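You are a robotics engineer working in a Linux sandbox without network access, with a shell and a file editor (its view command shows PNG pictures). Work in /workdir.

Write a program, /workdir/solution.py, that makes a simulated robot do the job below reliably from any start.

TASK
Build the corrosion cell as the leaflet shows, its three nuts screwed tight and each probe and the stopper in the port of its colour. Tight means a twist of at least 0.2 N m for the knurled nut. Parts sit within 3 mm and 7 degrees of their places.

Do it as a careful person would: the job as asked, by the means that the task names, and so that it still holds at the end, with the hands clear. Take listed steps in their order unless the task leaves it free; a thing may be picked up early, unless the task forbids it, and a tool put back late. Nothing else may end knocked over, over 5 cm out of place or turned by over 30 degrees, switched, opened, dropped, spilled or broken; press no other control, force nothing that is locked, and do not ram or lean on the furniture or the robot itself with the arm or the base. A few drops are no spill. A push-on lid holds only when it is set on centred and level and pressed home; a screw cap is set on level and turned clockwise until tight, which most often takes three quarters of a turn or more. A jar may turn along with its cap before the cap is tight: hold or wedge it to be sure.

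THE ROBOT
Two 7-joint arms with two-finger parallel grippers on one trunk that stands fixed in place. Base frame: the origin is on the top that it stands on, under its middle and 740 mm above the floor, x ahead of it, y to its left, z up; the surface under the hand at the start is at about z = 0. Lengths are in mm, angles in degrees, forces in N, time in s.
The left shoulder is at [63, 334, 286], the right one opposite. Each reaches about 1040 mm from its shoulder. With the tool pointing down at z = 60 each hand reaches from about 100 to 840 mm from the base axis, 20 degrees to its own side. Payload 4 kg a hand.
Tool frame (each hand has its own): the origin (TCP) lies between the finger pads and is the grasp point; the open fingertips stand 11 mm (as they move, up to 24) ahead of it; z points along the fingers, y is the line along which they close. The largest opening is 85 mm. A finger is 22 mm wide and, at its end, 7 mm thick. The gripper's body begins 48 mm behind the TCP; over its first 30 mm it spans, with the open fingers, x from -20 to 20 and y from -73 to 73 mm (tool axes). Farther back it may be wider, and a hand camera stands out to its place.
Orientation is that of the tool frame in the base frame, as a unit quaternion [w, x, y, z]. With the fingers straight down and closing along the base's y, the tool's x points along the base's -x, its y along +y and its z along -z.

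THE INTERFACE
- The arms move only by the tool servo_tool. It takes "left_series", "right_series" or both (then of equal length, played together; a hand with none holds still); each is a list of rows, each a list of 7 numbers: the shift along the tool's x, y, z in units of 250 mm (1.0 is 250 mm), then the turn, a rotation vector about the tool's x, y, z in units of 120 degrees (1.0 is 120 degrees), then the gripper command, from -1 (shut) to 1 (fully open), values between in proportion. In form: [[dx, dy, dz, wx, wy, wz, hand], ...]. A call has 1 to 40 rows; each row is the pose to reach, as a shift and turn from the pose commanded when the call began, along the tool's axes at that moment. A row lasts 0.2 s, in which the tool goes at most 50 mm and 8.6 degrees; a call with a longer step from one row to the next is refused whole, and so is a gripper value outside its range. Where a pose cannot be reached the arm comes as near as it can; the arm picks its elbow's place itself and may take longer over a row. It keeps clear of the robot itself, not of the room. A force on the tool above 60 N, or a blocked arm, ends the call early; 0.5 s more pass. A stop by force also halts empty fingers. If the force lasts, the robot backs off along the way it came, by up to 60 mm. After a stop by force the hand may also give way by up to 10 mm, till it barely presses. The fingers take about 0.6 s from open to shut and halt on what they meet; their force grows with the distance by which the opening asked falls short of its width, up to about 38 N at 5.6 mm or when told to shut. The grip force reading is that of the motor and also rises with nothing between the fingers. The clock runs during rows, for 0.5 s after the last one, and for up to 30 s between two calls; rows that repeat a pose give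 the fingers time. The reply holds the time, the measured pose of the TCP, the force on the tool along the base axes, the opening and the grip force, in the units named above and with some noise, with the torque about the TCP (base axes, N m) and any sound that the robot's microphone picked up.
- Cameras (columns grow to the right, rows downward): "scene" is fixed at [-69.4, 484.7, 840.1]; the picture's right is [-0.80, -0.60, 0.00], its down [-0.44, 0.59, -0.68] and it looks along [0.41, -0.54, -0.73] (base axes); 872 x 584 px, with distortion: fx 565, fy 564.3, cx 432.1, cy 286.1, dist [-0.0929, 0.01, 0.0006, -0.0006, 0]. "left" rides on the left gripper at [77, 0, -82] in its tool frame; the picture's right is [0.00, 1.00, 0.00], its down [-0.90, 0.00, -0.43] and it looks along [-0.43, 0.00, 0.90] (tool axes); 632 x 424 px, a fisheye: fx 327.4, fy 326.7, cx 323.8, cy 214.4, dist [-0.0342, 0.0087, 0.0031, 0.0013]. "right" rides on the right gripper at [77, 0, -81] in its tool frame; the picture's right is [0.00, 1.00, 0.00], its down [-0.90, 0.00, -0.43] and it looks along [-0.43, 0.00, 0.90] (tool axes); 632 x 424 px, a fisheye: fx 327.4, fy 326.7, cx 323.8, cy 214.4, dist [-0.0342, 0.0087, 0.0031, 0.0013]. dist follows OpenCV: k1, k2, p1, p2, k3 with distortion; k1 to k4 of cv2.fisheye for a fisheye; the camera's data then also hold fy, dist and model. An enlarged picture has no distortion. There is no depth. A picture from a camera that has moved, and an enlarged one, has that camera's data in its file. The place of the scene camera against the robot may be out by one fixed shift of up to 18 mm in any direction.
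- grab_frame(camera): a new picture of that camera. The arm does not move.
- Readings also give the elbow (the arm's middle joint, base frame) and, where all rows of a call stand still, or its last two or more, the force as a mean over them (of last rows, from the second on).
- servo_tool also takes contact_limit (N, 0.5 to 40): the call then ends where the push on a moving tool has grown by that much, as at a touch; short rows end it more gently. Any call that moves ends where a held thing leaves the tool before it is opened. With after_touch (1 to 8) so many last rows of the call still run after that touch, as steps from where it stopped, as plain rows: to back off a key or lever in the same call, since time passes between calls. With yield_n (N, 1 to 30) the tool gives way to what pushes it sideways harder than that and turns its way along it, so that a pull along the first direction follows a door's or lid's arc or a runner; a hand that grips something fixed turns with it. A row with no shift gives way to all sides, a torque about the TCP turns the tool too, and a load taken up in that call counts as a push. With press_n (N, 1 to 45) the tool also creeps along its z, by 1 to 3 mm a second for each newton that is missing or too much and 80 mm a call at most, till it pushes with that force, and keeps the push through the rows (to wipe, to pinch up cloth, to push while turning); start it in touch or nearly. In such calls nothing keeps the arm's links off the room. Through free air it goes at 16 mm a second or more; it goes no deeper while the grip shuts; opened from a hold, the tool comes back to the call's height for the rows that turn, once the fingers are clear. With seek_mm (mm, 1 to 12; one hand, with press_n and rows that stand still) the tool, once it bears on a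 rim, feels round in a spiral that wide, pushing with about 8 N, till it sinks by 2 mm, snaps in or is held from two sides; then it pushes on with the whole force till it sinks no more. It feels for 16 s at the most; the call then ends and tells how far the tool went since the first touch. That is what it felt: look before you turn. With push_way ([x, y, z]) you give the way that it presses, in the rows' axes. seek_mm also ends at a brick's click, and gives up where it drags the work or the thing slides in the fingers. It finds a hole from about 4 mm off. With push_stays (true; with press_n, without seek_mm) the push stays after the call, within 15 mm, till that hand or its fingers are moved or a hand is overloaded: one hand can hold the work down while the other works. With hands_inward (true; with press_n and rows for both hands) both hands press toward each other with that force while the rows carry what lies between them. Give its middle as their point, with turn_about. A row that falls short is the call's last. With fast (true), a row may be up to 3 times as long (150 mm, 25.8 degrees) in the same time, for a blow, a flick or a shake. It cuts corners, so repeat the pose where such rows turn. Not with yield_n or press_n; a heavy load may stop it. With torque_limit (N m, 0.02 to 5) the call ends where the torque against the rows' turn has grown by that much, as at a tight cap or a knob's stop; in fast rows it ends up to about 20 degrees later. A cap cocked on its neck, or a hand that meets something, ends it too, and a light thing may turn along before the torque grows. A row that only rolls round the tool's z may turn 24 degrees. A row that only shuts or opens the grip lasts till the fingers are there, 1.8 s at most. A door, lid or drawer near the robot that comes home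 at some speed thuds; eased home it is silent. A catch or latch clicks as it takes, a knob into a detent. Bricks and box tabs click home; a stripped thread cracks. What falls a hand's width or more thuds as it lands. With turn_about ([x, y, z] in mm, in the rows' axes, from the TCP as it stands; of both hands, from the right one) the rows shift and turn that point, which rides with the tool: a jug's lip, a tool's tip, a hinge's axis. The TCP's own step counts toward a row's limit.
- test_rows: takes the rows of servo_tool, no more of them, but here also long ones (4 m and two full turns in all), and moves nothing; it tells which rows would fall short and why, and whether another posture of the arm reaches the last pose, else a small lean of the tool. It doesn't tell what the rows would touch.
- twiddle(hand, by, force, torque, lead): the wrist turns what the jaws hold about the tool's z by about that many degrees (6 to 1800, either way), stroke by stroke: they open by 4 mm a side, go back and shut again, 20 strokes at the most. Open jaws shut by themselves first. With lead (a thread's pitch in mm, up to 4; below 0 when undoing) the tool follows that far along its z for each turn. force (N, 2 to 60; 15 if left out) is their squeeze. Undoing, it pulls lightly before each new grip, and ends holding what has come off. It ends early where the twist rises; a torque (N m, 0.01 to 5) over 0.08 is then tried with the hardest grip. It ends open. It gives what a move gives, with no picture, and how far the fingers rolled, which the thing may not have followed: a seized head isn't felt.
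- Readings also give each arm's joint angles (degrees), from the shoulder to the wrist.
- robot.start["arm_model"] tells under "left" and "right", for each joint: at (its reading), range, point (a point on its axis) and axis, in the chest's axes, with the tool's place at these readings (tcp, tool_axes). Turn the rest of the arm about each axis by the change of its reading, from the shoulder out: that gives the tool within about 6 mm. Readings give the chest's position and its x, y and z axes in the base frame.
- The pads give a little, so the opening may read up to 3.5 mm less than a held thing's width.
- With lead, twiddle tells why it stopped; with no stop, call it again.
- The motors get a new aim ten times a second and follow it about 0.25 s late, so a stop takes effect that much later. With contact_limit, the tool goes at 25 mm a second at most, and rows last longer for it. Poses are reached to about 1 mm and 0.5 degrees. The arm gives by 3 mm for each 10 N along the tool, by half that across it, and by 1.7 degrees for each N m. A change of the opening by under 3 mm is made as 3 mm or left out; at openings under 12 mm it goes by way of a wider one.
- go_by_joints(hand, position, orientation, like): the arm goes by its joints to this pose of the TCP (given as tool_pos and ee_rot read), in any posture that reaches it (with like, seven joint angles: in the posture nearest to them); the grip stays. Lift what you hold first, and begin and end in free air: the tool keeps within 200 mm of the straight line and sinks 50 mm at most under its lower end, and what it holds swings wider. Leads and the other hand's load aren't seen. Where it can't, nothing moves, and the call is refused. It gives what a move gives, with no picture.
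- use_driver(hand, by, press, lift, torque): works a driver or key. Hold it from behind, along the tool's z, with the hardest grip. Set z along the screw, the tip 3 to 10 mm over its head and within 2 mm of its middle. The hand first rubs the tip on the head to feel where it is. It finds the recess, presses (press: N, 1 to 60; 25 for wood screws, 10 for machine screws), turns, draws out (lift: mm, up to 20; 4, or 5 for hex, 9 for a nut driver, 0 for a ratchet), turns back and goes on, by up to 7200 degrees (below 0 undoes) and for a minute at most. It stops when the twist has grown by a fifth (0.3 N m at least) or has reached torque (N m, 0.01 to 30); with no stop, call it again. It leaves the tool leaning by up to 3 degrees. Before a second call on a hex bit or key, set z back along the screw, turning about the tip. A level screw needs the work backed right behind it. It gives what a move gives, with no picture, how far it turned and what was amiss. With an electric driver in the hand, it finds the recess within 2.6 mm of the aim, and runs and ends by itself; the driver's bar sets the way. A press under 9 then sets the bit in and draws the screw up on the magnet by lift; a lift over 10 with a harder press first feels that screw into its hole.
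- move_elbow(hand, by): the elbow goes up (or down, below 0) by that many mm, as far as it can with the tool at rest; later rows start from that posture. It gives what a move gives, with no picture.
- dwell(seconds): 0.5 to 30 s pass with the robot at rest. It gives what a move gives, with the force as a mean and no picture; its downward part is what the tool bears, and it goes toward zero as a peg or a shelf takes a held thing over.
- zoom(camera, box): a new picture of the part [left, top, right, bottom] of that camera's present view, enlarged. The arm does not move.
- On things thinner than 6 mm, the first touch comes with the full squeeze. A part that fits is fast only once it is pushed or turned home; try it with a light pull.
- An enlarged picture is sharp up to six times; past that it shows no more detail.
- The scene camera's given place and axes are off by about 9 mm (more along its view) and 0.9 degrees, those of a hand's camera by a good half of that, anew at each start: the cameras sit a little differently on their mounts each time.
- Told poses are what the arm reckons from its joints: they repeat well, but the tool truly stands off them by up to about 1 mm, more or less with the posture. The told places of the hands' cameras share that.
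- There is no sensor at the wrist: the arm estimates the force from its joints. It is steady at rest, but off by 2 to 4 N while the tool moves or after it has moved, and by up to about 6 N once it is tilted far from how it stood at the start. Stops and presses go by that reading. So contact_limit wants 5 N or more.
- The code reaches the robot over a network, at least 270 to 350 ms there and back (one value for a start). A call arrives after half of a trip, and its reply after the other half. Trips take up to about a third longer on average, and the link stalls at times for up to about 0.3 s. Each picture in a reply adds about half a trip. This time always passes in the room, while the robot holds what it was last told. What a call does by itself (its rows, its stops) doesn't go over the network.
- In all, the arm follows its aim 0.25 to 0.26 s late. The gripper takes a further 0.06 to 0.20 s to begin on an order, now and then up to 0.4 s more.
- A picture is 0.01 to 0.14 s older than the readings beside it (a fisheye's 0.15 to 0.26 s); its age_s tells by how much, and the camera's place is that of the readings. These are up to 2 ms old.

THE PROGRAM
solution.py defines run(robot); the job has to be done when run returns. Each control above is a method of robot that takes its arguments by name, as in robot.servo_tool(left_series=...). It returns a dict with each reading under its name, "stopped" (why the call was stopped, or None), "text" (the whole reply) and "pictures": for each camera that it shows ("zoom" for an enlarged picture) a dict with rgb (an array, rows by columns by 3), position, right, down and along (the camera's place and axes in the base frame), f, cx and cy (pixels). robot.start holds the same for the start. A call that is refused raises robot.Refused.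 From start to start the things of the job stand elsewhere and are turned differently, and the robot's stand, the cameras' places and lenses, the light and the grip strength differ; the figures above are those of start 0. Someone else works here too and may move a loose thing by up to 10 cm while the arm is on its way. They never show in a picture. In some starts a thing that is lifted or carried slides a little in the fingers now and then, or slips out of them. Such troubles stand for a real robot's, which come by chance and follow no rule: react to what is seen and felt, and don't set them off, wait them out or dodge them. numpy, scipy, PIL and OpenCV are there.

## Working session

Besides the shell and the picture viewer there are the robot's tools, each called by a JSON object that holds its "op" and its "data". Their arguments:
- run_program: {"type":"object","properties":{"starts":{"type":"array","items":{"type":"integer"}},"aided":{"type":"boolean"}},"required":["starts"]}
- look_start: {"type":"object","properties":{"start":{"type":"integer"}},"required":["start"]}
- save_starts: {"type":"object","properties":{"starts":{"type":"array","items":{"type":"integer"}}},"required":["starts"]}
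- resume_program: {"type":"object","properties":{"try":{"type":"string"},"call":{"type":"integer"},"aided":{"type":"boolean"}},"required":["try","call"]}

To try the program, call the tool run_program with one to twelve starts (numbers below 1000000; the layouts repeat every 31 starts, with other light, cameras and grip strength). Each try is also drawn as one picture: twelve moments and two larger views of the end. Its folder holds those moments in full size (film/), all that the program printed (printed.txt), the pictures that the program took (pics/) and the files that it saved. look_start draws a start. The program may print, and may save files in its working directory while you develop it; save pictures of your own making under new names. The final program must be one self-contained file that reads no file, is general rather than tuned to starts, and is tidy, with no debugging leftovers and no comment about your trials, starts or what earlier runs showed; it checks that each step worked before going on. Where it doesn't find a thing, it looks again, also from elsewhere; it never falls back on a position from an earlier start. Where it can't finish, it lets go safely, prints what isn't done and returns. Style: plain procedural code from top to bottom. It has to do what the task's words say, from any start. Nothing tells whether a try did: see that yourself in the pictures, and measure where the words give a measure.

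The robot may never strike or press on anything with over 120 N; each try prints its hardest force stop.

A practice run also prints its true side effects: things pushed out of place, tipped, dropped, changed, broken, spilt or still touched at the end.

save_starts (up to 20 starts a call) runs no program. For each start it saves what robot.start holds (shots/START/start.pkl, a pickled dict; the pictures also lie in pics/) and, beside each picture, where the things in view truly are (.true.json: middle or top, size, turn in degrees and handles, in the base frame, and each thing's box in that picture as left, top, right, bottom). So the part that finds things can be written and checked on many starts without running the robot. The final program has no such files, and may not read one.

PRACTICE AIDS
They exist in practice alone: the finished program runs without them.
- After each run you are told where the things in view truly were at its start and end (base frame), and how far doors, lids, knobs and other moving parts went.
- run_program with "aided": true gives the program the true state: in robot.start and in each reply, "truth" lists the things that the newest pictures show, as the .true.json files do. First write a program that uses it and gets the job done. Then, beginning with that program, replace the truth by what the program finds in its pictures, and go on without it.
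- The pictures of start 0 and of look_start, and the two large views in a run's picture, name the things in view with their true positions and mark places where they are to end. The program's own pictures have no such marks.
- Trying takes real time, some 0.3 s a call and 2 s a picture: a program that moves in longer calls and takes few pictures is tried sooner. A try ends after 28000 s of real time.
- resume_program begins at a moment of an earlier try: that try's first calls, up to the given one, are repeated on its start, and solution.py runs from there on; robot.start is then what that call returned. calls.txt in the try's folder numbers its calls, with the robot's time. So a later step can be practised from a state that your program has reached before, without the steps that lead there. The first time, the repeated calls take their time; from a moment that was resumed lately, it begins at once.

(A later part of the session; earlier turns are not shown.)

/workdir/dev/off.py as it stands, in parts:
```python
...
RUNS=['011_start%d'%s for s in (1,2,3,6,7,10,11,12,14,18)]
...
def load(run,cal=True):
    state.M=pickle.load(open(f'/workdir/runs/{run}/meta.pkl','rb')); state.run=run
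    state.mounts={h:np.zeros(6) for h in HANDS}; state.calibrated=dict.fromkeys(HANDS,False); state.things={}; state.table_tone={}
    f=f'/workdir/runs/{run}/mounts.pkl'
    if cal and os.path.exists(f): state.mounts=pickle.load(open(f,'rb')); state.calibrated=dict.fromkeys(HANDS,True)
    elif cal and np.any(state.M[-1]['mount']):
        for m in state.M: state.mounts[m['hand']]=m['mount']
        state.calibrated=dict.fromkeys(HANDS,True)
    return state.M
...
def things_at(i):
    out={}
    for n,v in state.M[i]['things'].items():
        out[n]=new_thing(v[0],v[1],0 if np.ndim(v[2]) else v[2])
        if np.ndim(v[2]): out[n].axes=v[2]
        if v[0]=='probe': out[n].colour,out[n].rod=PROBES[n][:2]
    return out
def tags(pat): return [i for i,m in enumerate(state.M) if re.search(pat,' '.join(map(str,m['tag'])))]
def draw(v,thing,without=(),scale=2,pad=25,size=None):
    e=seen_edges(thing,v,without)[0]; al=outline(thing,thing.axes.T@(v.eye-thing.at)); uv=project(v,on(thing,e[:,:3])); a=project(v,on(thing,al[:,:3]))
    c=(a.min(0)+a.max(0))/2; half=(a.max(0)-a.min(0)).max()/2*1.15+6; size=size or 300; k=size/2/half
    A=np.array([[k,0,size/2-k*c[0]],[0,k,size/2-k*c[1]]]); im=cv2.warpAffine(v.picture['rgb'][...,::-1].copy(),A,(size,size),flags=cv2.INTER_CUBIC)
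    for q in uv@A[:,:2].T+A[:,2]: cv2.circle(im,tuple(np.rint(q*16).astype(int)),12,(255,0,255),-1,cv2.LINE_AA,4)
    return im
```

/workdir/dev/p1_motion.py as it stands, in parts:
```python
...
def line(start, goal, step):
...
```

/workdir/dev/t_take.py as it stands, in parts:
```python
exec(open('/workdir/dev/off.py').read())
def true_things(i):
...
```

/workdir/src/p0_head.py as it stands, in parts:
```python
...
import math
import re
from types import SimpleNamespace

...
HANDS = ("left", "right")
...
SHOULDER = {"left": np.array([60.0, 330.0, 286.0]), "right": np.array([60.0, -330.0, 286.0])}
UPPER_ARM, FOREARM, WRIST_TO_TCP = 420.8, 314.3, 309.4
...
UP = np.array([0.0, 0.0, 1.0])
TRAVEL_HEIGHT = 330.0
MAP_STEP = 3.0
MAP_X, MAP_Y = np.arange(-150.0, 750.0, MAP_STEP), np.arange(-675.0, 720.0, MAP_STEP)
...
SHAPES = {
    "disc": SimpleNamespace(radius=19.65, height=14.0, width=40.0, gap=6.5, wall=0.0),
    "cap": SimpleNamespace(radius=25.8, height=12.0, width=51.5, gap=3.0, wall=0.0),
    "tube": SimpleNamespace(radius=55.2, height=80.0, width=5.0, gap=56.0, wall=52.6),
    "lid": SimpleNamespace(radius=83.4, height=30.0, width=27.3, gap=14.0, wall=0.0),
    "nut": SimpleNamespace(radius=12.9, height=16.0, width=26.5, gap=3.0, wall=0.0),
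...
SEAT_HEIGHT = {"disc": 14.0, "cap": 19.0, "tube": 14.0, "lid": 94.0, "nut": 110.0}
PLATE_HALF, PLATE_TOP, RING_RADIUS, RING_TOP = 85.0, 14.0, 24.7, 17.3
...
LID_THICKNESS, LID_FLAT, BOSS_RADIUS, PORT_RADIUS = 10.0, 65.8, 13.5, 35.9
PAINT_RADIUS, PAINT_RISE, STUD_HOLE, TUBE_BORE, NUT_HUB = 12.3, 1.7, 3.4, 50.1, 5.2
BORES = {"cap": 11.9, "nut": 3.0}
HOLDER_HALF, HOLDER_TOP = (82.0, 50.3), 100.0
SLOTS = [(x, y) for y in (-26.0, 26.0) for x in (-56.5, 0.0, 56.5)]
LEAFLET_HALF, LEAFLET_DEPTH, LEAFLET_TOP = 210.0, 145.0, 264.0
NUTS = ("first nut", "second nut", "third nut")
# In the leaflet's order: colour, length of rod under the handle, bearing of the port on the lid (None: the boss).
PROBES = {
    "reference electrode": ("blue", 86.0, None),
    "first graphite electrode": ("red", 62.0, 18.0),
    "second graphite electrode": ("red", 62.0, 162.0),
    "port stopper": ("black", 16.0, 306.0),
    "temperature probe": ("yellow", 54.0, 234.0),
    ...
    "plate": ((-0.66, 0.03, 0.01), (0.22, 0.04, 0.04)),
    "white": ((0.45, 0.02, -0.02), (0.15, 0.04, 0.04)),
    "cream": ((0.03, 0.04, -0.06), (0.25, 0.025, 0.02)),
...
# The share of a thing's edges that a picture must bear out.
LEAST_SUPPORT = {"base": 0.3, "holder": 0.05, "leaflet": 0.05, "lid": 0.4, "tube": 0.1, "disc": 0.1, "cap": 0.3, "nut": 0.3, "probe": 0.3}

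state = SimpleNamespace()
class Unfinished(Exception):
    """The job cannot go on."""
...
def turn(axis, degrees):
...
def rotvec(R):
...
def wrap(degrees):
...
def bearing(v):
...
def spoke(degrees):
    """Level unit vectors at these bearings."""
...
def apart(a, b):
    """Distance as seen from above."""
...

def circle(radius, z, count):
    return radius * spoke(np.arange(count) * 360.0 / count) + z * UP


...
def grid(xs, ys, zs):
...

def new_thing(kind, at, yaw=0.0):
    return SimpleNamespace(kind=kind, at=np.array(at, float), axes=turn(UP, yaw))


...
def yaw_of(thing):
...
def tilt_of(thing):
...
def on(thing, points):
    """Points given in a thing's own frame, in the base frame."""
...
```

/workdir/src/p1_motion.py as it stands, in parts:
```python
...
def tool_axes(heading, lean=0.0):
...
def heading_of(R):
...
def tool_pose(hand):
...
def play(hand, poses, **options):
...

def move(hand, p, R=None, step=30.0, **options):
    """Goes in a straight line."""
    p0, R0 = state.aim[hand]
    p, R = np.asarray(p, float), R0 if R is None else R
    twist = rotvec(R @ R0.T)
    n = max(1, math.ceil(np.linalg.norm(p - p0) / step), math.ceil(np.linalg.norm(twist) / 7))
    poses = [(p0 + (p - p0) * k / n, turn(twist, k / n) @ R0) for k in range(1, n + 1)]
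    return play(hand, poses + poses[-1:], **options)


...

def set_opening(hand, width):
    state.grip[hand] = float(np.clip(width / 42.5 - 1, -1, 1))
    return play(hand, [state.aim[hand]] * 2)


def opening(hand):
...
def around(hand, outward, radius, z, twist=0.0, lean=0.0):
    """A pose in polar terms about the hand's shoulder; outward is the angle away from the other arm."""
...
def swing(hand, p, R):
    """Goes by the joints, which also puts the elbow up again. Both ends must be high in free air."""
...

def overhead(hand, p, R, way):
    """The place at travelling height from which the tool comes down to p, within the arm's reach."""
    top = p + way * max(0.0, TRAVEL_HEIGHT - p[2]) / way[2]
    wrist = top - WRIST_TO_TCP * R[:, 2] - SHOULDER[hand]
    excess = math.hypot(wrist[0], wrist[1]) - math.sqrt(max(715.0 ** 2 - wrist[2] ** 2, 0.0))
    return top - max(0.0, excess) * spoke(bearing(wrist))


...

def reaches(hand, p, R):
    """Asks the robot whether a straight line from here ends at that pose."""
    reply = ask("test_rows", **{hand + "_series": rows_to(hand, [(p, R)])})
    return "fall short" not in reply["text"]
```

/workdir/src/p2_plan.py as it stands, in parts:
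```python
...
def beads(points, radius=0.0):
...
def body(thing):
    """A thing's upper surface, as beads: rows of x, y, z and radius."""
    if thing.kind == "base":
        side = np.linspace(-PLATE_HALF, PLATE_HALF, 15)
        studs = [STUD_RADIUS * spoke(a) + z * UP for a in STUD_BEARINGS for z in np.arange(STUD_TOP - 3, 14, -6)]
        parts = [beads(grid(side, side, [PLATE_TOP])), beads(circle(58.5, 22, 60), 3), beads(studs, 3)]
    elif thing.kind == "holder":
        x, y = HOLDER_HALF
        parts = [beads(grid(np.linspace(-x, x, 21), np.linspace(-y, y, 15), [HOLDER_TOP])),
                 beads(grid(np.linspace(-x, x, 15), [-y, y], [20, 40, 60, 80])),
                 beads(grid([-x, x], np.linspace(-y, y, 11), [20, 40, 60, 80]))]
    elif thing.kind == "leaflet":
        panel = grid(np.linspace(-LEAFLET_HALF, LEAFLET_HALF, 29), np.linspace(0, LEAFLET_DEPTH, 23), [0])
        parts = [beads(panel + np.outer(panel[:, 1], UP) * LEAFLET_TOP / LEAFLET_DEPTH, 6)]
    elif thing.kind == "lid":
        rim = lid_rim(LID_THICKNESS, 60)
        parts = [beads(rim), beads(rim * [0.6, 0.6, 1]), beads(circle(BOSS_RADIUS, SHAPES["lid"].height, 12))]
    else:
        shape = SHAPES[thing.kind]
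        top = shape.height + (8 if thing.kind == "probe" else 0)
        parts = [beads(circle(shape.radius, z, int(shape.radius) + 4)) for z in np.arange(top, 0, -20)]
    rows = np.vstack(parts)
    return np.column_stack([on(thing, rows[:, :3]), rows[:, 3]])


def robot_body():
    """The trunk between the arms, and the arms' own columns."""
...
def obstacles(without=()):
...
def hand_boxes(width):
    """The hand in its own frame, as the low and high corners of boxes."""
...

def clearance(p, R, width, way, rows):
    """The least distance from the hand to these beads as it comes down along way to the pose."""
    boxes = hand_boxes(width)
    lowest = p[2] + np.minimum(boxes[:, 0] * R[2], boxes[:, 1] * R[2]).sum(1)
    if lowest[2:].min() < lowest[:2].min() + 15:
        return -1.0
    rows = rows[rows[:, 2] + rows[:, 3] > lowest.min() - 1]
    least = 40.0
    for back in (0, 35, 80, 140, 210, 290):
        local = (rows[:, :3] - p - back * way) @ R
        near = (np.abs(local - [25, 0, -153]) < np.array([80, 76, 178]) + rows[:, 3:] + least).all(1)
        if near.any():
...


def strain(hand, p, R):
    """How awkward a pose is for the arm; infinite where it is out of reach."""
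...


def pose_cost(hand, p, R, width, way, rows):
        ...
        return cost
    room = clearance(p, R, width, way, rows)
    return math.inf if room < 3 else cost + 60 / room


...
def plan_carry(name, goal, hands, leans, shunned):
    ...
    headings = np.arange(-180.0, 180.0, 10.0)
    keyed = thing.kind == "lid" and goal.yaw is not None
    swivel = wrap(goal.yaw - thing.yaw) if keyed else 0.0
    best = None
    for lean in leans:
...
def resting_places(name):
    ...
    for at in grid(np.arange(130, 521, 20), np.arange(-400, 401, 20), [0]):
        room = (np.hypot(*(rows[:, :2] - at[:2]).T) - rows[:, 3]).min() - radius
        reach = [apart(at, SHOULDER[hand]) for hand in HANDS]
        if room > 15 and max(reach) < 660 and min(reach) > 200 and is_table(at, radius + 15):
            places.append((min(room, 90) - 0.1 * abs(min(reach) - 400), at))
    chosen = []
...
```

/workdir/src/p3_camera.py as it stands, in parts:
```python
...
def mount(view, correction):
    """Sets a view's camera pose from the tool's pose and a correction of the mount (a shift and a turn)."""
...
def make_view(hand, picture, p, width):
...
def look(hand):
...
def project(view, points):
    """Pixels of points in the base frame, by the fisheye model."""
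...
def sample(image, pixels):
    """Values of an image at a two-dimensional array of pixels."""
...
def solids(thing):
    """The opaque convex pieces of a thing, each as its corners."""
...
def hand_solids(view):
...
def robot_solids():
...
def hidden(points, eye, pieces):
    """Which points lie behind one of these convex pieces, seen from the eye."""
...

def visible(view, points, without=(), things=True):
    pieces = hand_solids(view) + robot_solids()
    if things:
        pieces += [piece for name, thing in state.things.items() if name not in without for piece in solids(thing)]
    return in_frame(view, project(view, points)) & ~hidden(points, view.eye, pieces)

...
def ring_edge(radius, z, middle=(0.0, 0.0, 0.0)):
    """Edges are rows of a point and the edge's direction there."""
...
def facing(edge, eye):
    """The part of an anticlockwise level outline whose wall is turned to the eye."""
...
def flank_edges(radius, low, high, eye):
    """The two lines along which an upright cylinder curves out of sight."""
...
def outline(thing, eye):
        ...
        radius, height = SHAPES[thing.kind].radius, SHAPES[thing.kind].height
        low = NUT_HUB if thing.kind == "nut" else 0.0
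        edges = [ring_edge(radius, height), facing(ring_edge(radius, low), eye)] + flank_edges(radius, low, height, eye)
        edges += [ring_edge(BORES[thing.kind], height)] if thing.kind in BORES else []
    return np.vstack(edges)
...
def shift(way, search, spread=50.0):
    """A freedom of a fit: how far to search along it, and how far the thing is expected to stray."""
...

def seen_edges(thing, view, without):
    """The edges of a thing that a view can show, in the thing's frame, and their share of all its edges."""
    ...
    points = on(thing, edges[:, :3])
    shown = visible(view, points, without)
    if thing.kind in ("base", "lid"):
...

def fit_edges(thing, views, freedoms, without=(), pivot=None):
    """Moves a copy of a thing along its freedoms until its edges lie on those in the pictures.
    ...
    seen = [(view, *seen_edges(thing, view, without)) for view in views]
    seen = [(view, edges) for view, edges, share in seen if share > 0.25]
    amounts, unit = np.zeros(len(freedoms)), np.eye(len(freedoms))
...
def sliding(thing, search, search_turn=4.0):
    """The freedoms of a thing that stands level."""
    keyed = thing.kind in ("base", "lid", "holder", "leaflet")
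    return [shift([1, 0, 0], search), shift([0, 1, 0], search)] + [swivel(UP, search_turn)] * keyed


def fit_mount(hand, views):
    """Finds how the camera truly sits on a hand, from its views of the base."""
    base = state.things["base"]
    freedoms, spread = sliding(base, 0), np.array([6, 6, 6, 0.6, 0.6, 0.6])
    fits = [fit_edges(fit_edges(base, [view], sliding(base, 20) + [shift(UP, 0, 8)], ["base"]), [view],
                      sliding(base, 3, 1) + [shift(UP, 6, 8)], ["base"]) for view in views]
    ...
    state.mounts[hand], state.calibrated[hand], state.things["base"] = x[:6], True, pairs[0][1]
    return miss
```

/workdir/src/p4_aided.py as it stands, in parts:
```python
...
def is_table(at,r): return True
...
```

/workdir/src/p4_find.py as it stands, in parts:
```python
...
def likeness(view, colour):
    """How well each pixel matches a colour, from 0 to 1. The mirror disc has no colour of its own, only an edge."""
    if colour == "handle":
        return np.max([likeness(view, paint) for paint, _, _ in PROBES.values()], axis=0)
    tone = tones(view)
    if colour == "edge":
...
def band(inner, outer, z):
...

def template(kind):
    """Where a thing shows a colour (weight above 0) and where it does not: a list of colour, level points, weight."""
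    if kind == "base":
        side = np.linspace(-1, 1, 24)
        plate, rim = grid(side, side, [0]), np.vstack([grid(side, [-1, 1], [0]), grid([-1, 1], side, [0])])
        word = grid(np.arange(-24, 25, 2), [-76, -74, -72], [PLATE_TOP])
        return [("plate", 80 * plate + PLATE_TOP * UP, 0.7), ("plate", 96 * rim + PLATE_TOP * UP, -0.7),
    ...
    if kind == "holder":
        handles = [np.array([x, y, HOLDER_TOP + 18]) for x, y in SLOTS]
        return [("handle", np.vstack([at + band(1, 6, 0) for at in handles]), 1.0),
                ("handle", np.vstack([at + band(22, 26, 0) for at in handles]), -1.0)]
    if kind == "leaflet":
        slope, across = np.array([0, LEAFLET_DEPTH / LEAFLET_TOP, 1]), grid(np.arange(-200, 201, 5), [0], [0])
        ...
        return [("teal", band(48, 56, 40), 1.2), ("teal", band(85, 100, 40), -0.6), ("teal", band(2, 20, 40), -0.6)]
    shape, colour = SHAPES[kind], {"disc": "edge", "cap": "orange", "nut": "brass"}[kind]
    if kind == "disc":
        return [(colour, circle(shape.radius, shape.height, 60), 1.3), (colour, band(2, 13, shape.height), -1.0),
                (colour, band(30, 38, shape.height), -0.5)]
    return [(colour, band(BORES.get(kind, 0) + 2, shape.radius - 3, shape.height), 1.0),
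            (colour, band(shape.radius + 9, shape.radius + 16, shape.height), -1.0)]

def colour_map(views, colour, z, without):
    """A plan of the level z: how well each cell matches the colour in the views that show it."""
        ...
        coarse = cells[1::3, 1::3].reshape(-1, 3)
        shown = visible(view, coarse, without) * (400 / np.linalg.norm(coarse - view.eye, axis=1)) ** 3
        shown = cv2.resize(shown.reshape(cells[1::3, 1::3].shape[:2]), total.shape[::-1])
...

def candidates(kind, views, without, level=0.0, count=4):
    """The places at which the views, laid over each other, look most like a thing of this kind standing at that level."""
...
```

View /workdir/pics/m.png

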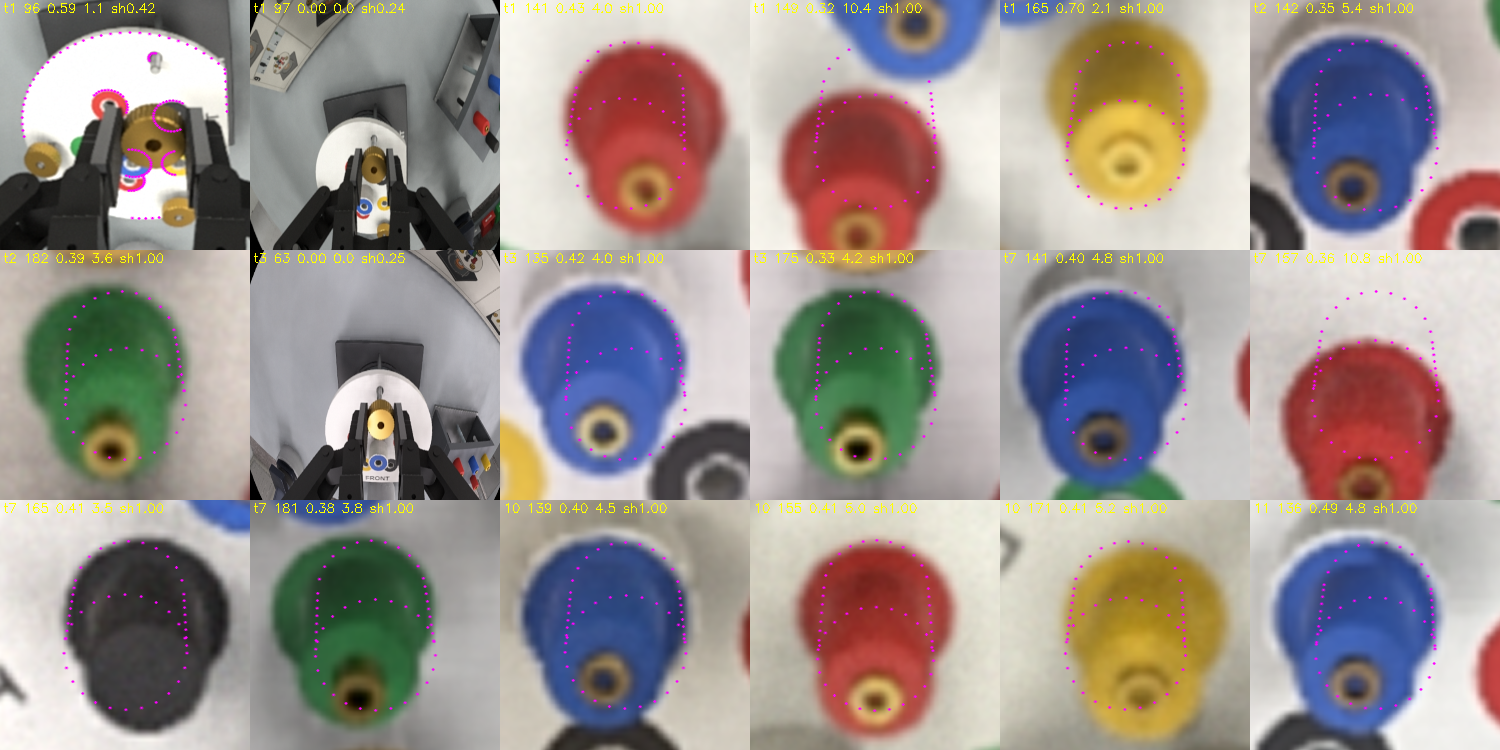

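```bash
cd /workdir && mkdir -p old && cp src/* old/ && git init -q 2>/dev/null; mv src/p4_aided.py dev/p4_aided_old.py
python3 - <<'EOF'
p='src/p0_head.py'; s=open(p).read()
s=s.replace('import re\n','')
s=s.replace('LEAST_SUPPORT = {"base": 0.3, "holder": 0.05, "leaflet": 0.05, "lid": 0.4, "tube": 0.1, "disc": 0.1, "cap": 0.3, "nut": 0.3, "probe": 0.3}',
 'LEAST_SUPPORT = {"base": 0.55, "holder": 0.4, "leaflet": 0.3, "lid": 0.45, "tube": 0.2, "disc": 0.42, "cap": 0.5, "nut": 0.47, "probe": 0.4}')
s=s.replace('''def new_thing(kind, at, yaw=0.0):
    return SimpleNamespace(kind=kind, at=np.array(at, float), axes=turn(UP, yaw))
''','''def new_thing(name, at, yaw=0.0):
    kind = "nut" if name in NUTS else "probe" if name in PROBES else name
    return SimpleNamespace(name=name, kind=kind, at=np.array(at, float), axes=turn(UP, yaw), in_port=False)
''')
open(p,'w').write(s)

p='src/p1_motion.py'; s=open(p).read()
a=s.index('def move('); b=s.index('def set_opening')
s=s[:a]+'''def steps(first, last, step):
    """Poses along the straight line from one pose to another."""
    (p0, R0), (p, R) = first, last
    twist = rotvec(R @ R0.T)
    n = max(1, math.ceil(np.linalg.norm(p - p0) / step), math.ceil(np.linalg.norm(twist) / 7))
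    return [(p0 + (p - p0) * k / n, turn(twist, k / n) @ R0) for k in range(1, n + 1)]


def move(hand, p, R=None, step=30.0, **options):
    poses = steps(state.aim[hand], (p, state.aim[hand][1] if R is None else R), step)
    return play(hand, poses + poses[-1:], **options)


'''+s[b:]
a=s.index('def overhead('); b=s.index('def reaches(')
s=s[:a]+'''def within_reach(hand, p, R):
    """The pose, drawn in toward the shoulder as far as the arm's length calls for."""
    wrist = p - WRIST_TO_TCP * R[:, 2] - SHOULDER[hand]
    excess = math.hypot(wrist[0], wrist[1]) - math.sqrt(max(715.0 ** 2 - wrist[2] ** 2, 0.0))
    return p - max(0.0, excess) * spoke(bearing(wrist)), R


def overhead(hand, p, R):
    """The upright pose at travelling height over a lower one."""
    if p[2] > TRAVEL_HEIGHT - 5:
        return p, R
    return within_reach(hand, level_with(p, TRAVEL_HEIGHT), tool_axes(heading_of(R)))


def rise(hand):
    if state.aim[hand][0][2] < TRAVEL_HEIGHT - 5:
        move(hand, *overhead(hand, *state.aim[hand]), step=40)


def park(hand):
    if not state.parked[hand]:
        rise(hand)
        state.parked[hand] = swing(hand, *around(hand, 40, 350, 420))


def travel(hand, p, R):
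    """Takes an empty hand up, over everything on the table and down to the pose. The other arm stands aside."""
    park(HANDS[1 - HANDS.index(hand)])
    rise(hand)
    state.parked[hand] = False
    top = overhead(hand, p, R)
    if not swing(hand, *top) and not (swing(hand, *around(hand, -10, 380, 400)) and swing(hand, *top)):
        return False
    if p[2] < top[0][2]:
        move(hand, p, R, step=40)
    return np.linalg.norm(tool_pose(hand)[0] - p) < 10


'''+s[b:]
open(p,'w').write(s)

p='src/p0_head.py'; s=open(p).read()
s=s.replace('''def circle(radius''','''def level_with(p, z):
    return np.array([p[0], p[1], z], float)


def circle(radius''')
open(p,'w').write(s)

p='src/p2_plan.py'; s=open(p).read()
a=s.index('def clearance('); b=s.index('def strain(')
s=s[:a]+'''def room(boxes, p, R, rows):
    """The least distance from boxes that ride on the tool to these beads, up to 40 mm."""
    local = (rows[:, :3] - p) @ R
    low, high = boxes[:, 0].min(0), boxes[:, 1].max(0)
    near = (np.abs(local - (low + high) / 2) < (high - low) / 2 + rows[:, 3:] + 40).all(1)
    outside = np.maximum(np.maximum(boxes[:, :1] - local[near], local[near] - boxes[:, 1:]), 0)
    return (np.linalg.norm(outside, axis=2) - rows[near, 3]).min(initial=40.0)


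def clearance(p, R, width, way, rows):
    """The least distance from the hand to these beads as it comes down, and then along way to the pose."""
    boxes = hand_boxes(width)
    lowest = p[2] + np.minimum(boxes[:, 0] * R[2], boxes[:, 1] * R[2]).sum(1)
    if lowest[2:].min() < lowest[:2].min() + 15:
        return -1.0
    rows = rows[rows[:, 2] + rows[:, 3] > lowest.min() - 1]
    offsets = [back * way for back in (0, 35, 80, HOVER)] + [HOVER * way + up * UP for up in (70, 150)]
    return min(room(boxes, p + offset, R, rows) for offset in offsets)


'''+s[b:]
s=s.replace('''    room = clearance(p, R, width, way, rows)
    return math.inf if room < 3 else cost + 60 / room''','''    least = clearance(p, R, width, way, rows)
    return math.inf if least < 3 else cost + 60 / least''')
s=s.replace('''    keyed = thing.kind == "lid" and goal.yaw is not None
    swivel = wrap(goal.yaw - thing.yaw) if keyed else 0.0
''','''    keyed = goal.yaw is not None
    swivel = wrap(goal.yaw - yaw_of(thing)) if keyed else 0.0
''')
s=s.replace('''        room = (np.hypot(*(rows[:, :2] - at[:2]).T) - rows[:, 3]).min() - radius
''','''        free = (np.hypot(*(rows[:, :2] - at[:2]).T) - rows[:, 3]).min() - radius
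        on_table = (state.table @ [at[0], at[1], 1]).max() < -radius
''').replace('if room > 15 and max(reach) < 660 and min(reach) > 200 and is_table(at, radius + 15):','if free > 15 and on_table and max(reach) < 660 and min(reach) > 200:').replace('places.append((min(room, 90)','places.append((min(free, 90)')
s=s.replace('''                 beads(grid([-x, x], np.linspace(-y, y, 11), [20, 40, 60, 80]))]''','''                 beads(grid([-x, x], np.linspace(-y, y, 11), [20, 40, 60, 80])),
                 beads(grid(np.linspace(-x, x, 21), [-y - 4, y + 4], [4]))]''')
s+='''

def twist_of(hand, p, R):
    return wrap(heading_of(R) - bearing(p - SHOULDER[hand]))


def route(hand, first, last):
    """Poses from one pose to another at its height: along a straight line that only gives way to the arm's own column."""
    shoulder, ends = SHOULDER[hand], (first, last)
    (a0, a1), (r0, r1) = [bearing(p - shoulder) for p, _ in ends], [apart(p, shoulder) for p, _ in ends]
    t0, t1 = [twist_of(hand, p, R) for p, R in ends]
    lean0, lean1 = [turn(UP, -heading_of(R)) @ R for _, R in ends]
    span, poses = (a1 - a0) / 180, [first]
    for s in np.linspace(0.125, 1, 8):
        chord = max(np.sinc(span), 0.0) / (np.sinc(span * (1 - s)) * (1 - s) / r0 + np.sinc(span * s) * s / r1)
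        azimuth = a0 + s * (a1 - a0)
        R = turn(UP, azimuth + t0 + s * (t1 - t0)) @ turn(rotvec(lean1 @ lean0.T), s) @ lean0
        p = level_with(shoulder, first[0][2]) + (r1 if s == 1 else max(chord, min(r0, r1, 240))) * spoke(azimuth)
        poses += steps(poses[-1], within_reach(hand, p, R), 36)
    return poses[1:]
'''
open(p,'w').write(s)
p='src/p0_head.py'; s=open(p).read()
s=s.replace('TRAVEL_HEIGHT = 330.0','TRAVEL_HEIGHT, HOVER = 330.0, 120.0')
open(p,'w').write(s)

p='src/p3_camera.py'; s=open(p).read()
s=s.replace('''        low = NUT_HUB if thing.kind == "nut" else 0.0
        edges = [ring_edge(radius, height), facing(ring_edge(radius, low), eye)] + flank_edges(radius, low, height, eye)
''','''        low = NUT_HUB if thing.kind == "nut" else height - 9 if thing.in_port else 0.0
        edges = [ring_edge(radius, height)] + flank_edges(radius, low, height, eye)
        edges += [] if thing.in_port else [facing(ring_edge(radius, low), eye)]
''')
s=s.replace('''def visible(view, points, without=(), things=True):
    pieces = hand_solids(view) + robot_solids()
    if things:
        pieces += [piece for name, thing in state.things.items() if name not in without for piece in solids(thing)]
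''','''def known_solids(without):
    return [piece for name, thing in state.things.items() if name != without for piece in solids(thing)]


def visible(view, points, without=None):
    """Which points a view shows, with the hand, the robot and all known things but one in the way."""
    pieces = hand_solids(view) + robot_solids() + known_solids(without)
''')
s=s.replace('def seen_edges(thing, view, without):','def seen_edges(thing, view):').replace('shown = visible(view, points, without)','shown = visible(view, points, thing.name)')
s=s.replace('def fit_edges(thing, views, freedoms, without=(), pivot=None):','def fit_edges(thing, views, freedoms, pivot=None):').replace('seen_edges(thing, view, without)','seen_edges(thing, view)').replace('if share > 0.25]','if share > 0.15]')
s=s.replace('''    return [shift([1, 0, 0], search), shift([0, 1, 0], search)] + [swivel(UP, search_turn)] * keyed''','''    return [shift([1, 0, 0], search), shift([0, 1, 0], search)] + [swivel(UP, search_turn, search_turn + 1)] * keyed''')
a=s.index('def fit_mount')
t=s[a:].replace(', ["base"])',')').replace('    return miss\n','    note("mount", hand, miss, len(pairs), x)\n    return True\n')
t=t.replace('freedoms, spread = sliding(base, 0), np','freedoms, spread = sliding(base, 0), np').replace('"""Finds how the camera truly sits on a hand, from its views of the base."""','"""Finds how the camera truly sits on a hand, from its views of the base, and tells whether they agree."""')
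s=s[:a]+t
open(p,'w').write(s)

p='src/p4_find.py'; s=open(p).read()
s=s.replace('def template(kind):','def template(thing):').replace('''a list of colour, level points, weight."""
''','''a list of colour, level points, weight."""
    kind = thing.kind
''')
s=s.replace('''    if kind == "base":
        side = np.linspace(-1, 1, 24)
        plate, rim = grid(side, side, [0]), np.vstack([grid(side, [-1, 1], [0]), grid([-1, 1], side, [0])])
''','''    side = np.linspace(-1, 1, 30)
    plate, rim = grid(side, side, [0]), np.vstack([grid(side, [-1, 1], [0]), grid([-1, 1], side, [0])])
    if kind == "base":
''')
s=s.replace('''        handles = [np.array([x, y, HOLDER_TOP + 18]) for x, y in SLOTS]
        return [("handle", np.vstack([at + band(1, 6, 0) for at in handles]), 1.0),
                ("handle", np.vstack([at + band(22, 26, 0) for at in handles]), -1.0)]
''','''        top = np.array([*HOLDER_HALF, 0])
        return [("grey", 0.9 * top * plate + HOLDER_TOP * UP, 0.6), ("grey", (top + 25) * rim + HOLDER_TOP * UP, -0.6),
                ("edge", top * rim + HOLDER_TOP * UP, 0.8), ("edge", (top - 9) * rim + HOLDER_TOP * UP, -0.8)]
''')
s=s.replace('''    if colour == "handle":
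        return np.max([likeness(view, paint) for paint, _, _ in PROBES.values()], axis=0)
''','')
s=s.replace('''    shape, colour = SHAPES[kind], {"disc": "edge", "cap": "orange", "nut": "brass"}[kind]
''','''    shape = SHAPES[kind]
    colour = PROBES[thing.name][0] if kind == "probe" else {"disc": "edge", "cap": "orange", "nut": "brass"}[kind]
''')
s=s.replace('''band(BORES.get(kind, 0) + 2, shape.radius - 3, shape.height)''','''band(BORES.get(kind, 2) + 2, shape.radius - 2, shape.height)''')
a=s.index('def candidates(')
s=s[:a]+'''def candidates(name, views, level=0.0):
    """The free places at a level at which the views, laid over each other, look most like that thing."""
    thing = new_thing(name, level * UP)
    layers, maps = template(thing), {}
    for colour, points, _ in layers:
        if (colour, points[0, 2]) not in maps:
            maps[colour, points[0, 2]] = colour_map(views, colour, level + points[0, 2])
    yaws = {"base": np.arange(0, 360, 6), "lid": np.arange(0, 360, 10), "holder": np.arange(0, 180, 5),
            "leaflet": np.arange(-160, -19, 4)}.get(thing.kind, [0])
    scores = np.zeros((len(yaws), len(MAP_X), len(MAP_Y)), np.float32)
    for score, yaw in zip(scores, yaws):
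        for colour, points, weight in layers:
            cells = np.rint((points @ turn(UP, yaw).T)[:, :2] / MAP_STEP).astype(int)
            reach = np.abs(cells).max()
            kernel = np.zeros((2 * reach + 1, 2 * reach + 1), np.float32)
            np.add.at(kernel, tuple((cells + reach).T), weight / len(points))
            score += cv2.filter2D(maps[colour, points[0, 2]], -1, kernel, borderType=cv2.BORDER_CONSTANT)
    places, found = grid(MAP_X, MAP_Y, [level]), []
    best = scores.max(0).ravel() * is_free(places)
    while len(found) < 4 and best.max() > max(0.15, 0.55 * found[0].score if found else 0):
        i = best.argmax()
        found.append(new_thing(name, places[i], yaws[scores.reshape(len(yaws), -1)[:, i].argmax()]))
        found[-1].score = float(best[i])
        best[np.linalg.norm(places - places[i], axis=1) < (1.8 * SHAPES[thing.kind].radius if thing.kind in SHAPES else 100)] = 0
    return found


def is_free(places):
    """Which places have the table or a known thing under them, and no known thing on them."""
    pieces, sky = known_solids(None), 1e6 * UP
    return ~hidden(places + 8 * UP, sky, pieces) & ((places[:, 2] < 3) | hidden(places - 4 * UP, sky, pieces))


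def locate(name, views, levels=(0.0,)):
    """Looks all over these levels for a thing, and notes it where the views bear it out best."""
    fits = []
    for candidate in [found for level in levels for found in candidates(name, views, level)]:
        worth = [seen_edges(candidate, view)[1] / np.linalg.norm(view.eye - candidate.at) for view in views]
        nearest = [views[i] for i in np.argsort(worth)[::-1][:3]]
        fit = fit_edges(fit_edges(candidate, nearest, sliding(candidate, 10, 5)), nearest, sliding(candidate, 2, 1))
        note("candidate", name, fit.at, yaw_of(fit), fit.score, fit.support)
        if fit.support > LEAST_SUPPORT[fit.kind] and is_free(fit.at[None])[0]:
            fits.append(fit)
    if fits:
        state.things[name] = max(fits, key=lambda fit: fit.score * fit.support)


def has_its_colour(thing, view):
    colour, points, _ = max(template(thing), key=lambda layer: layer[2])
    return colour == "edge" or sample(likeness(view, colour), project(view, on(thing, points))[None]).mean() > 0.1


def adopt(fit):
    """Notes a fit as the thing's place, if the pictures bear it out."""
    note("fit", fit.name, fit.at, fit.at - state.things[fit.name].at, yaw_of(fit), tilt_of(fit), fit.support)
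    if fit.support < LEAST_SUPPORT[fit.kind]:
        return False
    state.things[fit.name].at, state.things[fit.name].axes = fit.at, fit.axes
    return True


def sight(name, view):
    """Measures anew where a standing thing is; tells whether it is still there."""
    thing = state.things[name]
    height = [shift(UP, 0, 1.0)] if thing.kind in ("base", "lid") else []
    fit = fit_edges(thing, [view], sliding(thing, 8, 2) + height)
    return (thing.kind != "probe" or has_its_colour(fit, view)) and adopt(fit)


def sight_height(name, view, play=0.3):
    """Measures anew how high a thing is that can only move up and down: on a stud, in a port or between the fingers."""
    thing = state.things[name]
    return adopt(fit_edges(thing, [view], [shift(UP, 12, 5.0), shift([1, 0, 0], play, play), shift([0, 1, 0], play, play)]))


def sight_held(name, view):
    """Measures anew how a thing sits between the fingers. The lid's weight can also swing it."""
    if name != "lid":
        return sight_height(name, view)
    ahead, across = spoke(heading_of(view.R)), view.R[:, 1]
    freedoms = [shift(UP, 12, 8), shift(ahead, 0, 2), shift(across, 0, 1), swivel(across, 8, 4), swivel(ahead, 0, 2), swivel(UP, 8, 4)]
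    return adopt(fit_edges(state.things[name], [view], freedoms, pivot=view.p + 20 * view.R[:, 2]))


# ---------------------------------------------------------------- surveying the table

def sweep(radius, twist=0.0):
    """Views of the whole table from high up, three from each hand."""
    views = []
    for hand in HANDS:
        for outward in (-55, -5, 40):
            if travel(hand, *around(hand, outward, radius, 420, twist, lean=-14)):
                note("survey", hand, outward)
                views.append(look(hand))
    return views


def views_over(hand, at, stations):
    """Views of a place from stations over it, each a height, a twist of the hand and a shift along the tool's x and y."""
    views, rows = [], obstacles()
    for z, twist, x, y in stations:
        R = tool_axes(bearing(at - SHOULDER[hand]) + twist)
        p, R = within_reach(hand, level_with(at + R @ [x, y, 0], z), R)
        if room(hand_boxes(85), p, R, rows) > 15 and (swing if views else travel)(hand, p, R):
            note("cal", hand, z, twist)
            views.append(look(hand))
    return views


def calibrate(views):
    """Finds the base roughly, and then on it how both cameras sit. Adds the views taken for that."""
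    stations = [(330, -90, 0, -70), (330, 0, -70, 0), (330, 90, 40, 70), (215, 120, 0, 30),
                (215, 60, -60, -30), (215, 0, 20, -30), (215, -60, -60, 30), (215, -120, 0, 0)]
    for base in candidates("base", views)[:2]:
        state.things["base"] = base
        for hand in HANDS[::-1]:
            if not state.calibrated[hand]:
                close = views_over(hand, base.at, stations)
                if not fit_mount(hand, close):
                    break
                views += close
        del state.things["base"]
    for view in views:
        mount(view, state.mounts[view.hand])
    return all(state.calibrated.values())


def locate_all(names, views):
    """Looks for those of these things that are not known; tells whether all are known then."""
    for name in names:
        if name not in state.things:
            levels = [0.0] if name in FIXTURES or not state.begun else [0.0, PLATE_TOP, SEAT_HEIGHT["lid"] + LID_THICKNESS, HOLDER_TOP]
            locate(name, views, [HOLDER_TOP] if name in PROBES else levels)
    return all(name in state.things for name in names)


def survey():
    """Finds the whole kit, looking again from elsewhere for what is missing."""
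    names = [*FIXTURES, "lid", "cap", "tube", *NUTS, "disc", *PROBES]
    views = [make_view(hand, state.robot.start["pictures"][hand], tool_pose(hand)[0], opening(hand)) for hand in HANDS]
    for hand in HANDS:
        p, R = state.aim[hand]
        move(hand, level_with(p, max(p[2], 400)), step=40)
    for radius, twist in SWEEPS:
        views += sweep(radius, twist)
        if (all(state.calibrated.values()) or calibrate(views)) and locate_all(names, views):
            feet = [rows[rows[:, 2] < 25] for rows in [robot_body(), *map(body, state.things.values())]]
            state.table, state.begun = ConvexHull(np.vstack(feet)[:, :2]).equations, True
            return
    raise Unfinished("not found: " + ", ".join(name for name in names if name not in state.things))


def find_again(name, hand):
    """Looks for a thing that is no longer where it was: first from over that place, then all over the table."""
    note("find_again", name)
    lost, names = state.things.pop(name), [name]
    set_opening(hand, 85)
    views = views_over(hand, lost.at, [(330, 0, -60, 0), (330, 70, -30, 90), (330, -70, -30, -90)])
    if lost.kind == "probe" and views and not sight("holder", views[0]):
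        names = ["holder", name] + [other for other in PROBES if other != name and not state.things[other].in_port]
        state.things = {other: thing for other, thing in state.things.items() if other not in names}
    for radius, twist in SWEEPS:
        if locate_all(names, views):
            return
        views += sweep(radius, twist)
    if not locate_all(names, views):
        raise Unfinished(f"the {name} is nowhere to be seen")
'''
s=s.replace('def colour_map(views, colour, z, without):','def colour_map(views, colour, z):').replace('visible(view, coarse, without)','visible(view, coarse)')
open(p,'w').write(s)
p='src/p0_head.py'; s=open(p).read()
s=s.replace('''    "white":''','''    "grey": ((-0.33, 0.01, 0.03), (0.1, 0.03, 0.03)),
    "white":''').replace('SLOTS = [(x, y) for y in (-26.0, 26.0) for x in (-56.5, 0.0, 56.5)]\n','').replace('NUTS = (','FIXTURES = ("leaflet", "base", "holder")\nNUTS = (')
s=s.replace('MAP_STEP = 3.0','SWEEPS = ((340, 0), (260, 60), (480, -60))\nMAP_STEP = 3.0')
open(p,'w').write(s)

p='dev/off.py'; s=open(p).read()
s=s.replace("new_thing(v[0],v[1],0","new_thing(n,v[1],0").replace("        if v[0]=='probe': out[n].colour,out[n].rod=PROBES[n][:2]\n","        if len(v)>3: vars(out[n]).update(v[3])\n").replace("seen_edges(thing,v,without)","seen_edges(thing,v)").replace("def draw(v,thing,without=(),scale=2,pad=25,size=None)","def draw(v,thing,size=None)").replace("state.table_tone={}","state.table_tone={}; state.begun=False")
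open(p,'w').write(s)
EOF
cat > dev/t_find.py <<'EOF'
exec(open('/workdir/dev/off.py').read())
def note(*a):
    if a[0]=='candidate': C.append(a)
pat=sys.argv[1]
for run in sys.argv[2:] or RUNS:
    M=load(run); T=things_at(tags('^take')[0]); vs=[view(i) for i in tags(pat) if i<tags('^take')[0]]; t0=time.time(); line=[]
    for n in [*FIXTURES,"lid","cap","tube",*NUTS,"disc",*PROBES]:
        C=[]
        if not locate_all([n],vs): line.append(n+' NONE %s'%[(round(c[4],2),round(c[5],2)) for c in C]); continue
        f=state.things[n]; k=f.kind; t=min([t for t in T.values() if t.kind==k and (k!='probe' or PROBES[t.name][0]==PROBES[n][0])],key=lambda t:apart(t.at,f.at))
        line.append('%s %.0f%s %.0f,%.0f'%(n.split()[0][:3] if k=='probe' else k[:3],apart(t.at,f.at),'/%.0f'%wrap(yaw_of(f)-yaw_of(t)) if k in('base','lid','holder','leaflet') else '',100*f.score,100*f.support))
        o=[c for c in C if apart(c[2],f.at)>20]
        if o and n not in(*NUTS[:2],'first graphite electrode'): c=max(o,key=lambda c:c[4]*c[5]); line[-1]+='(%.0f,%.0f)'%(100*c[4],100*c[5])
    print(run[-2:],'|'.join(line),'%.0fs'%(time.time()-t0),flush=True)
EOF
python3 dev/t_find.py 'start|survey|cal' 011_start{1,2,3,6,7} & python3 dev/t_find.py 'start|survey|cal' 011_start{10,11,12,14,18} > /tmp/o.txt; wait; cat /tmp/o.txt
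```

```text
t1 lea 1/0 61,51(43,53)|bas 1/0 74,98|hol 1/-180 58,68|lid 1/0 44,81|cap 3 69,94|tub 2 72,40|nut 2 58,84|nut 1 67,72|nut 0 40,64(26,29)|dis 3 77,88|ref 2 50,66|fir 1 63,74|sec 1 57,59(57,77)|por 1 47,59|tem 1 61,74|gas 1 53,68 28s
t2 lea 3/0 65,55(41,45)|bas 0/-0 80,96|hol 1/-180 60,71|lid 0/0 46,94|cap 2 78,93|tub 1 74,37|nut 1 70,93|nut 2 67,79|nut 1 56,82(34,79)|dis 3 70,67|ref 0 47,76|fir 1 55,83|sec 1 61,73(50,83)|por 0 47,77|tem 1 51,82|gas 1 56,73 32s
t3 lea 1/1 70,66(46,42)|bas 1/0 66,92|hol 1/-180 57,74|lid 0/-0 47,98|cap 0 65,90|tub 1 60,36|nut 1 80,89|nut 0 78,83|nut 0 48,94(41,92)|dis 1 82,82|ref 2 47,89|fir 1 56,77|sec 0 50,76(56,86)|por 1 43,71|tem 0 43,79|gas 1 52,84(30,23) 30s
t6 lea 3/0 58,64(39,51)|bas 1/0 80,97|hol 1/180 63,82|lid 0/0 49,99|cap 1 54,99|tub 1 50,32|nut 1 78,91|nut 1 73,87|nut 0 53,92(39,87)|dis 1 70,83|ref 1 57,88|fir 1 63,94|sec 2 62,92(61,82)|por 2 51,88|tem 1 64,96|gas 1 66,83 33s
t7 lea 2/-1 72,52(44,44)|bas 1/-0 75,97|hol 2/180 66,84|lid 1/0 48,97|cap 2 79,97|tub 3 57,32|nut 1 77,94|nut 0 77,86|nut 1 66,79(37,89)|dis 2 73,74|ref 1 47,89|fir 1 54,83|sec 1 57,74(52,93)|por 1 50,74|tem 1 59,87|gas 1 60,68 31s
10 lea 1/1 71,50(45,39)|bas 1/0 83,96|hol 1/-180 63,83|lid 0/-0 48,95|cap 2 65,90|tub 1 79,43|nut 2 67,88|nut 0 59,89|nut 0 54,91(34,88)|dis 1 78,78|ref 2 52,91|fir 1 60,87|sec 0 55,83(60,86)|por 1 46,85|tem 1 63,85|gas 2 60,85 31s
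11 lea 3/-0 54,67(36,50)|bas 1/0 75,97|hol 1/-180 56,73|lid 1/0 47,99|cap 1 71,96|tub 2 46,31|nut 0 71,93|nut 1 66,89|nut 1 62,78(37,93)|dis 2 70,77(47,39)|ref 0 51,73|fir 1 57,79|sec 0 56,64(51,72)|por 1 46,74|tem 1 63,88|gas 1 54,62 28s
12 lea 3/0 59,52(37,48)|bas 0/-0 85,98|hol 1/180 55,81|lid 0/0 54,98|cap 1 76,95|tub 0 80,45|nut 2 72,93|nut 1 62,92|nut 0 36,82(33,47)|dis 0 88,83|ref 2 51,87|fir 2 59,91|sec 1 49,83(58,90)|por 1 48,74|tem 0 54,83|gas 2 63,92 32s
14 lea 2/0 66,63(39,16)|bas 1/-0 82,97|hol 1/180 54,82|lid 2/-0 45,97|cap 0 77,90|tub 0 70,47|nut 2 77,94|nut 0 62,92|nut 2 64,85|dis 0 75,72|ref 1 42,85|fir 0 55,94|sec 1 49,80(48,73)|por 1 40,80|tem 1 53,89|gas 1 51,79 32s
18 lea 11/-0 62,36(43,34)|bas 1/-0 72,98|hol 1/180 62,74|lid 2/0 29,90|cap 2 41,89|tub 1 61,45|nut 0 76,80|nut 1 66,81|nut 1 42,91(38,78)|dis 1 76,90|ref 2 53,90|fir 1 61,89|sec 2 54,90(59,89)|por 1 52,71|tem 2 51,80|gas 2 51,82(29,22) 32s
```

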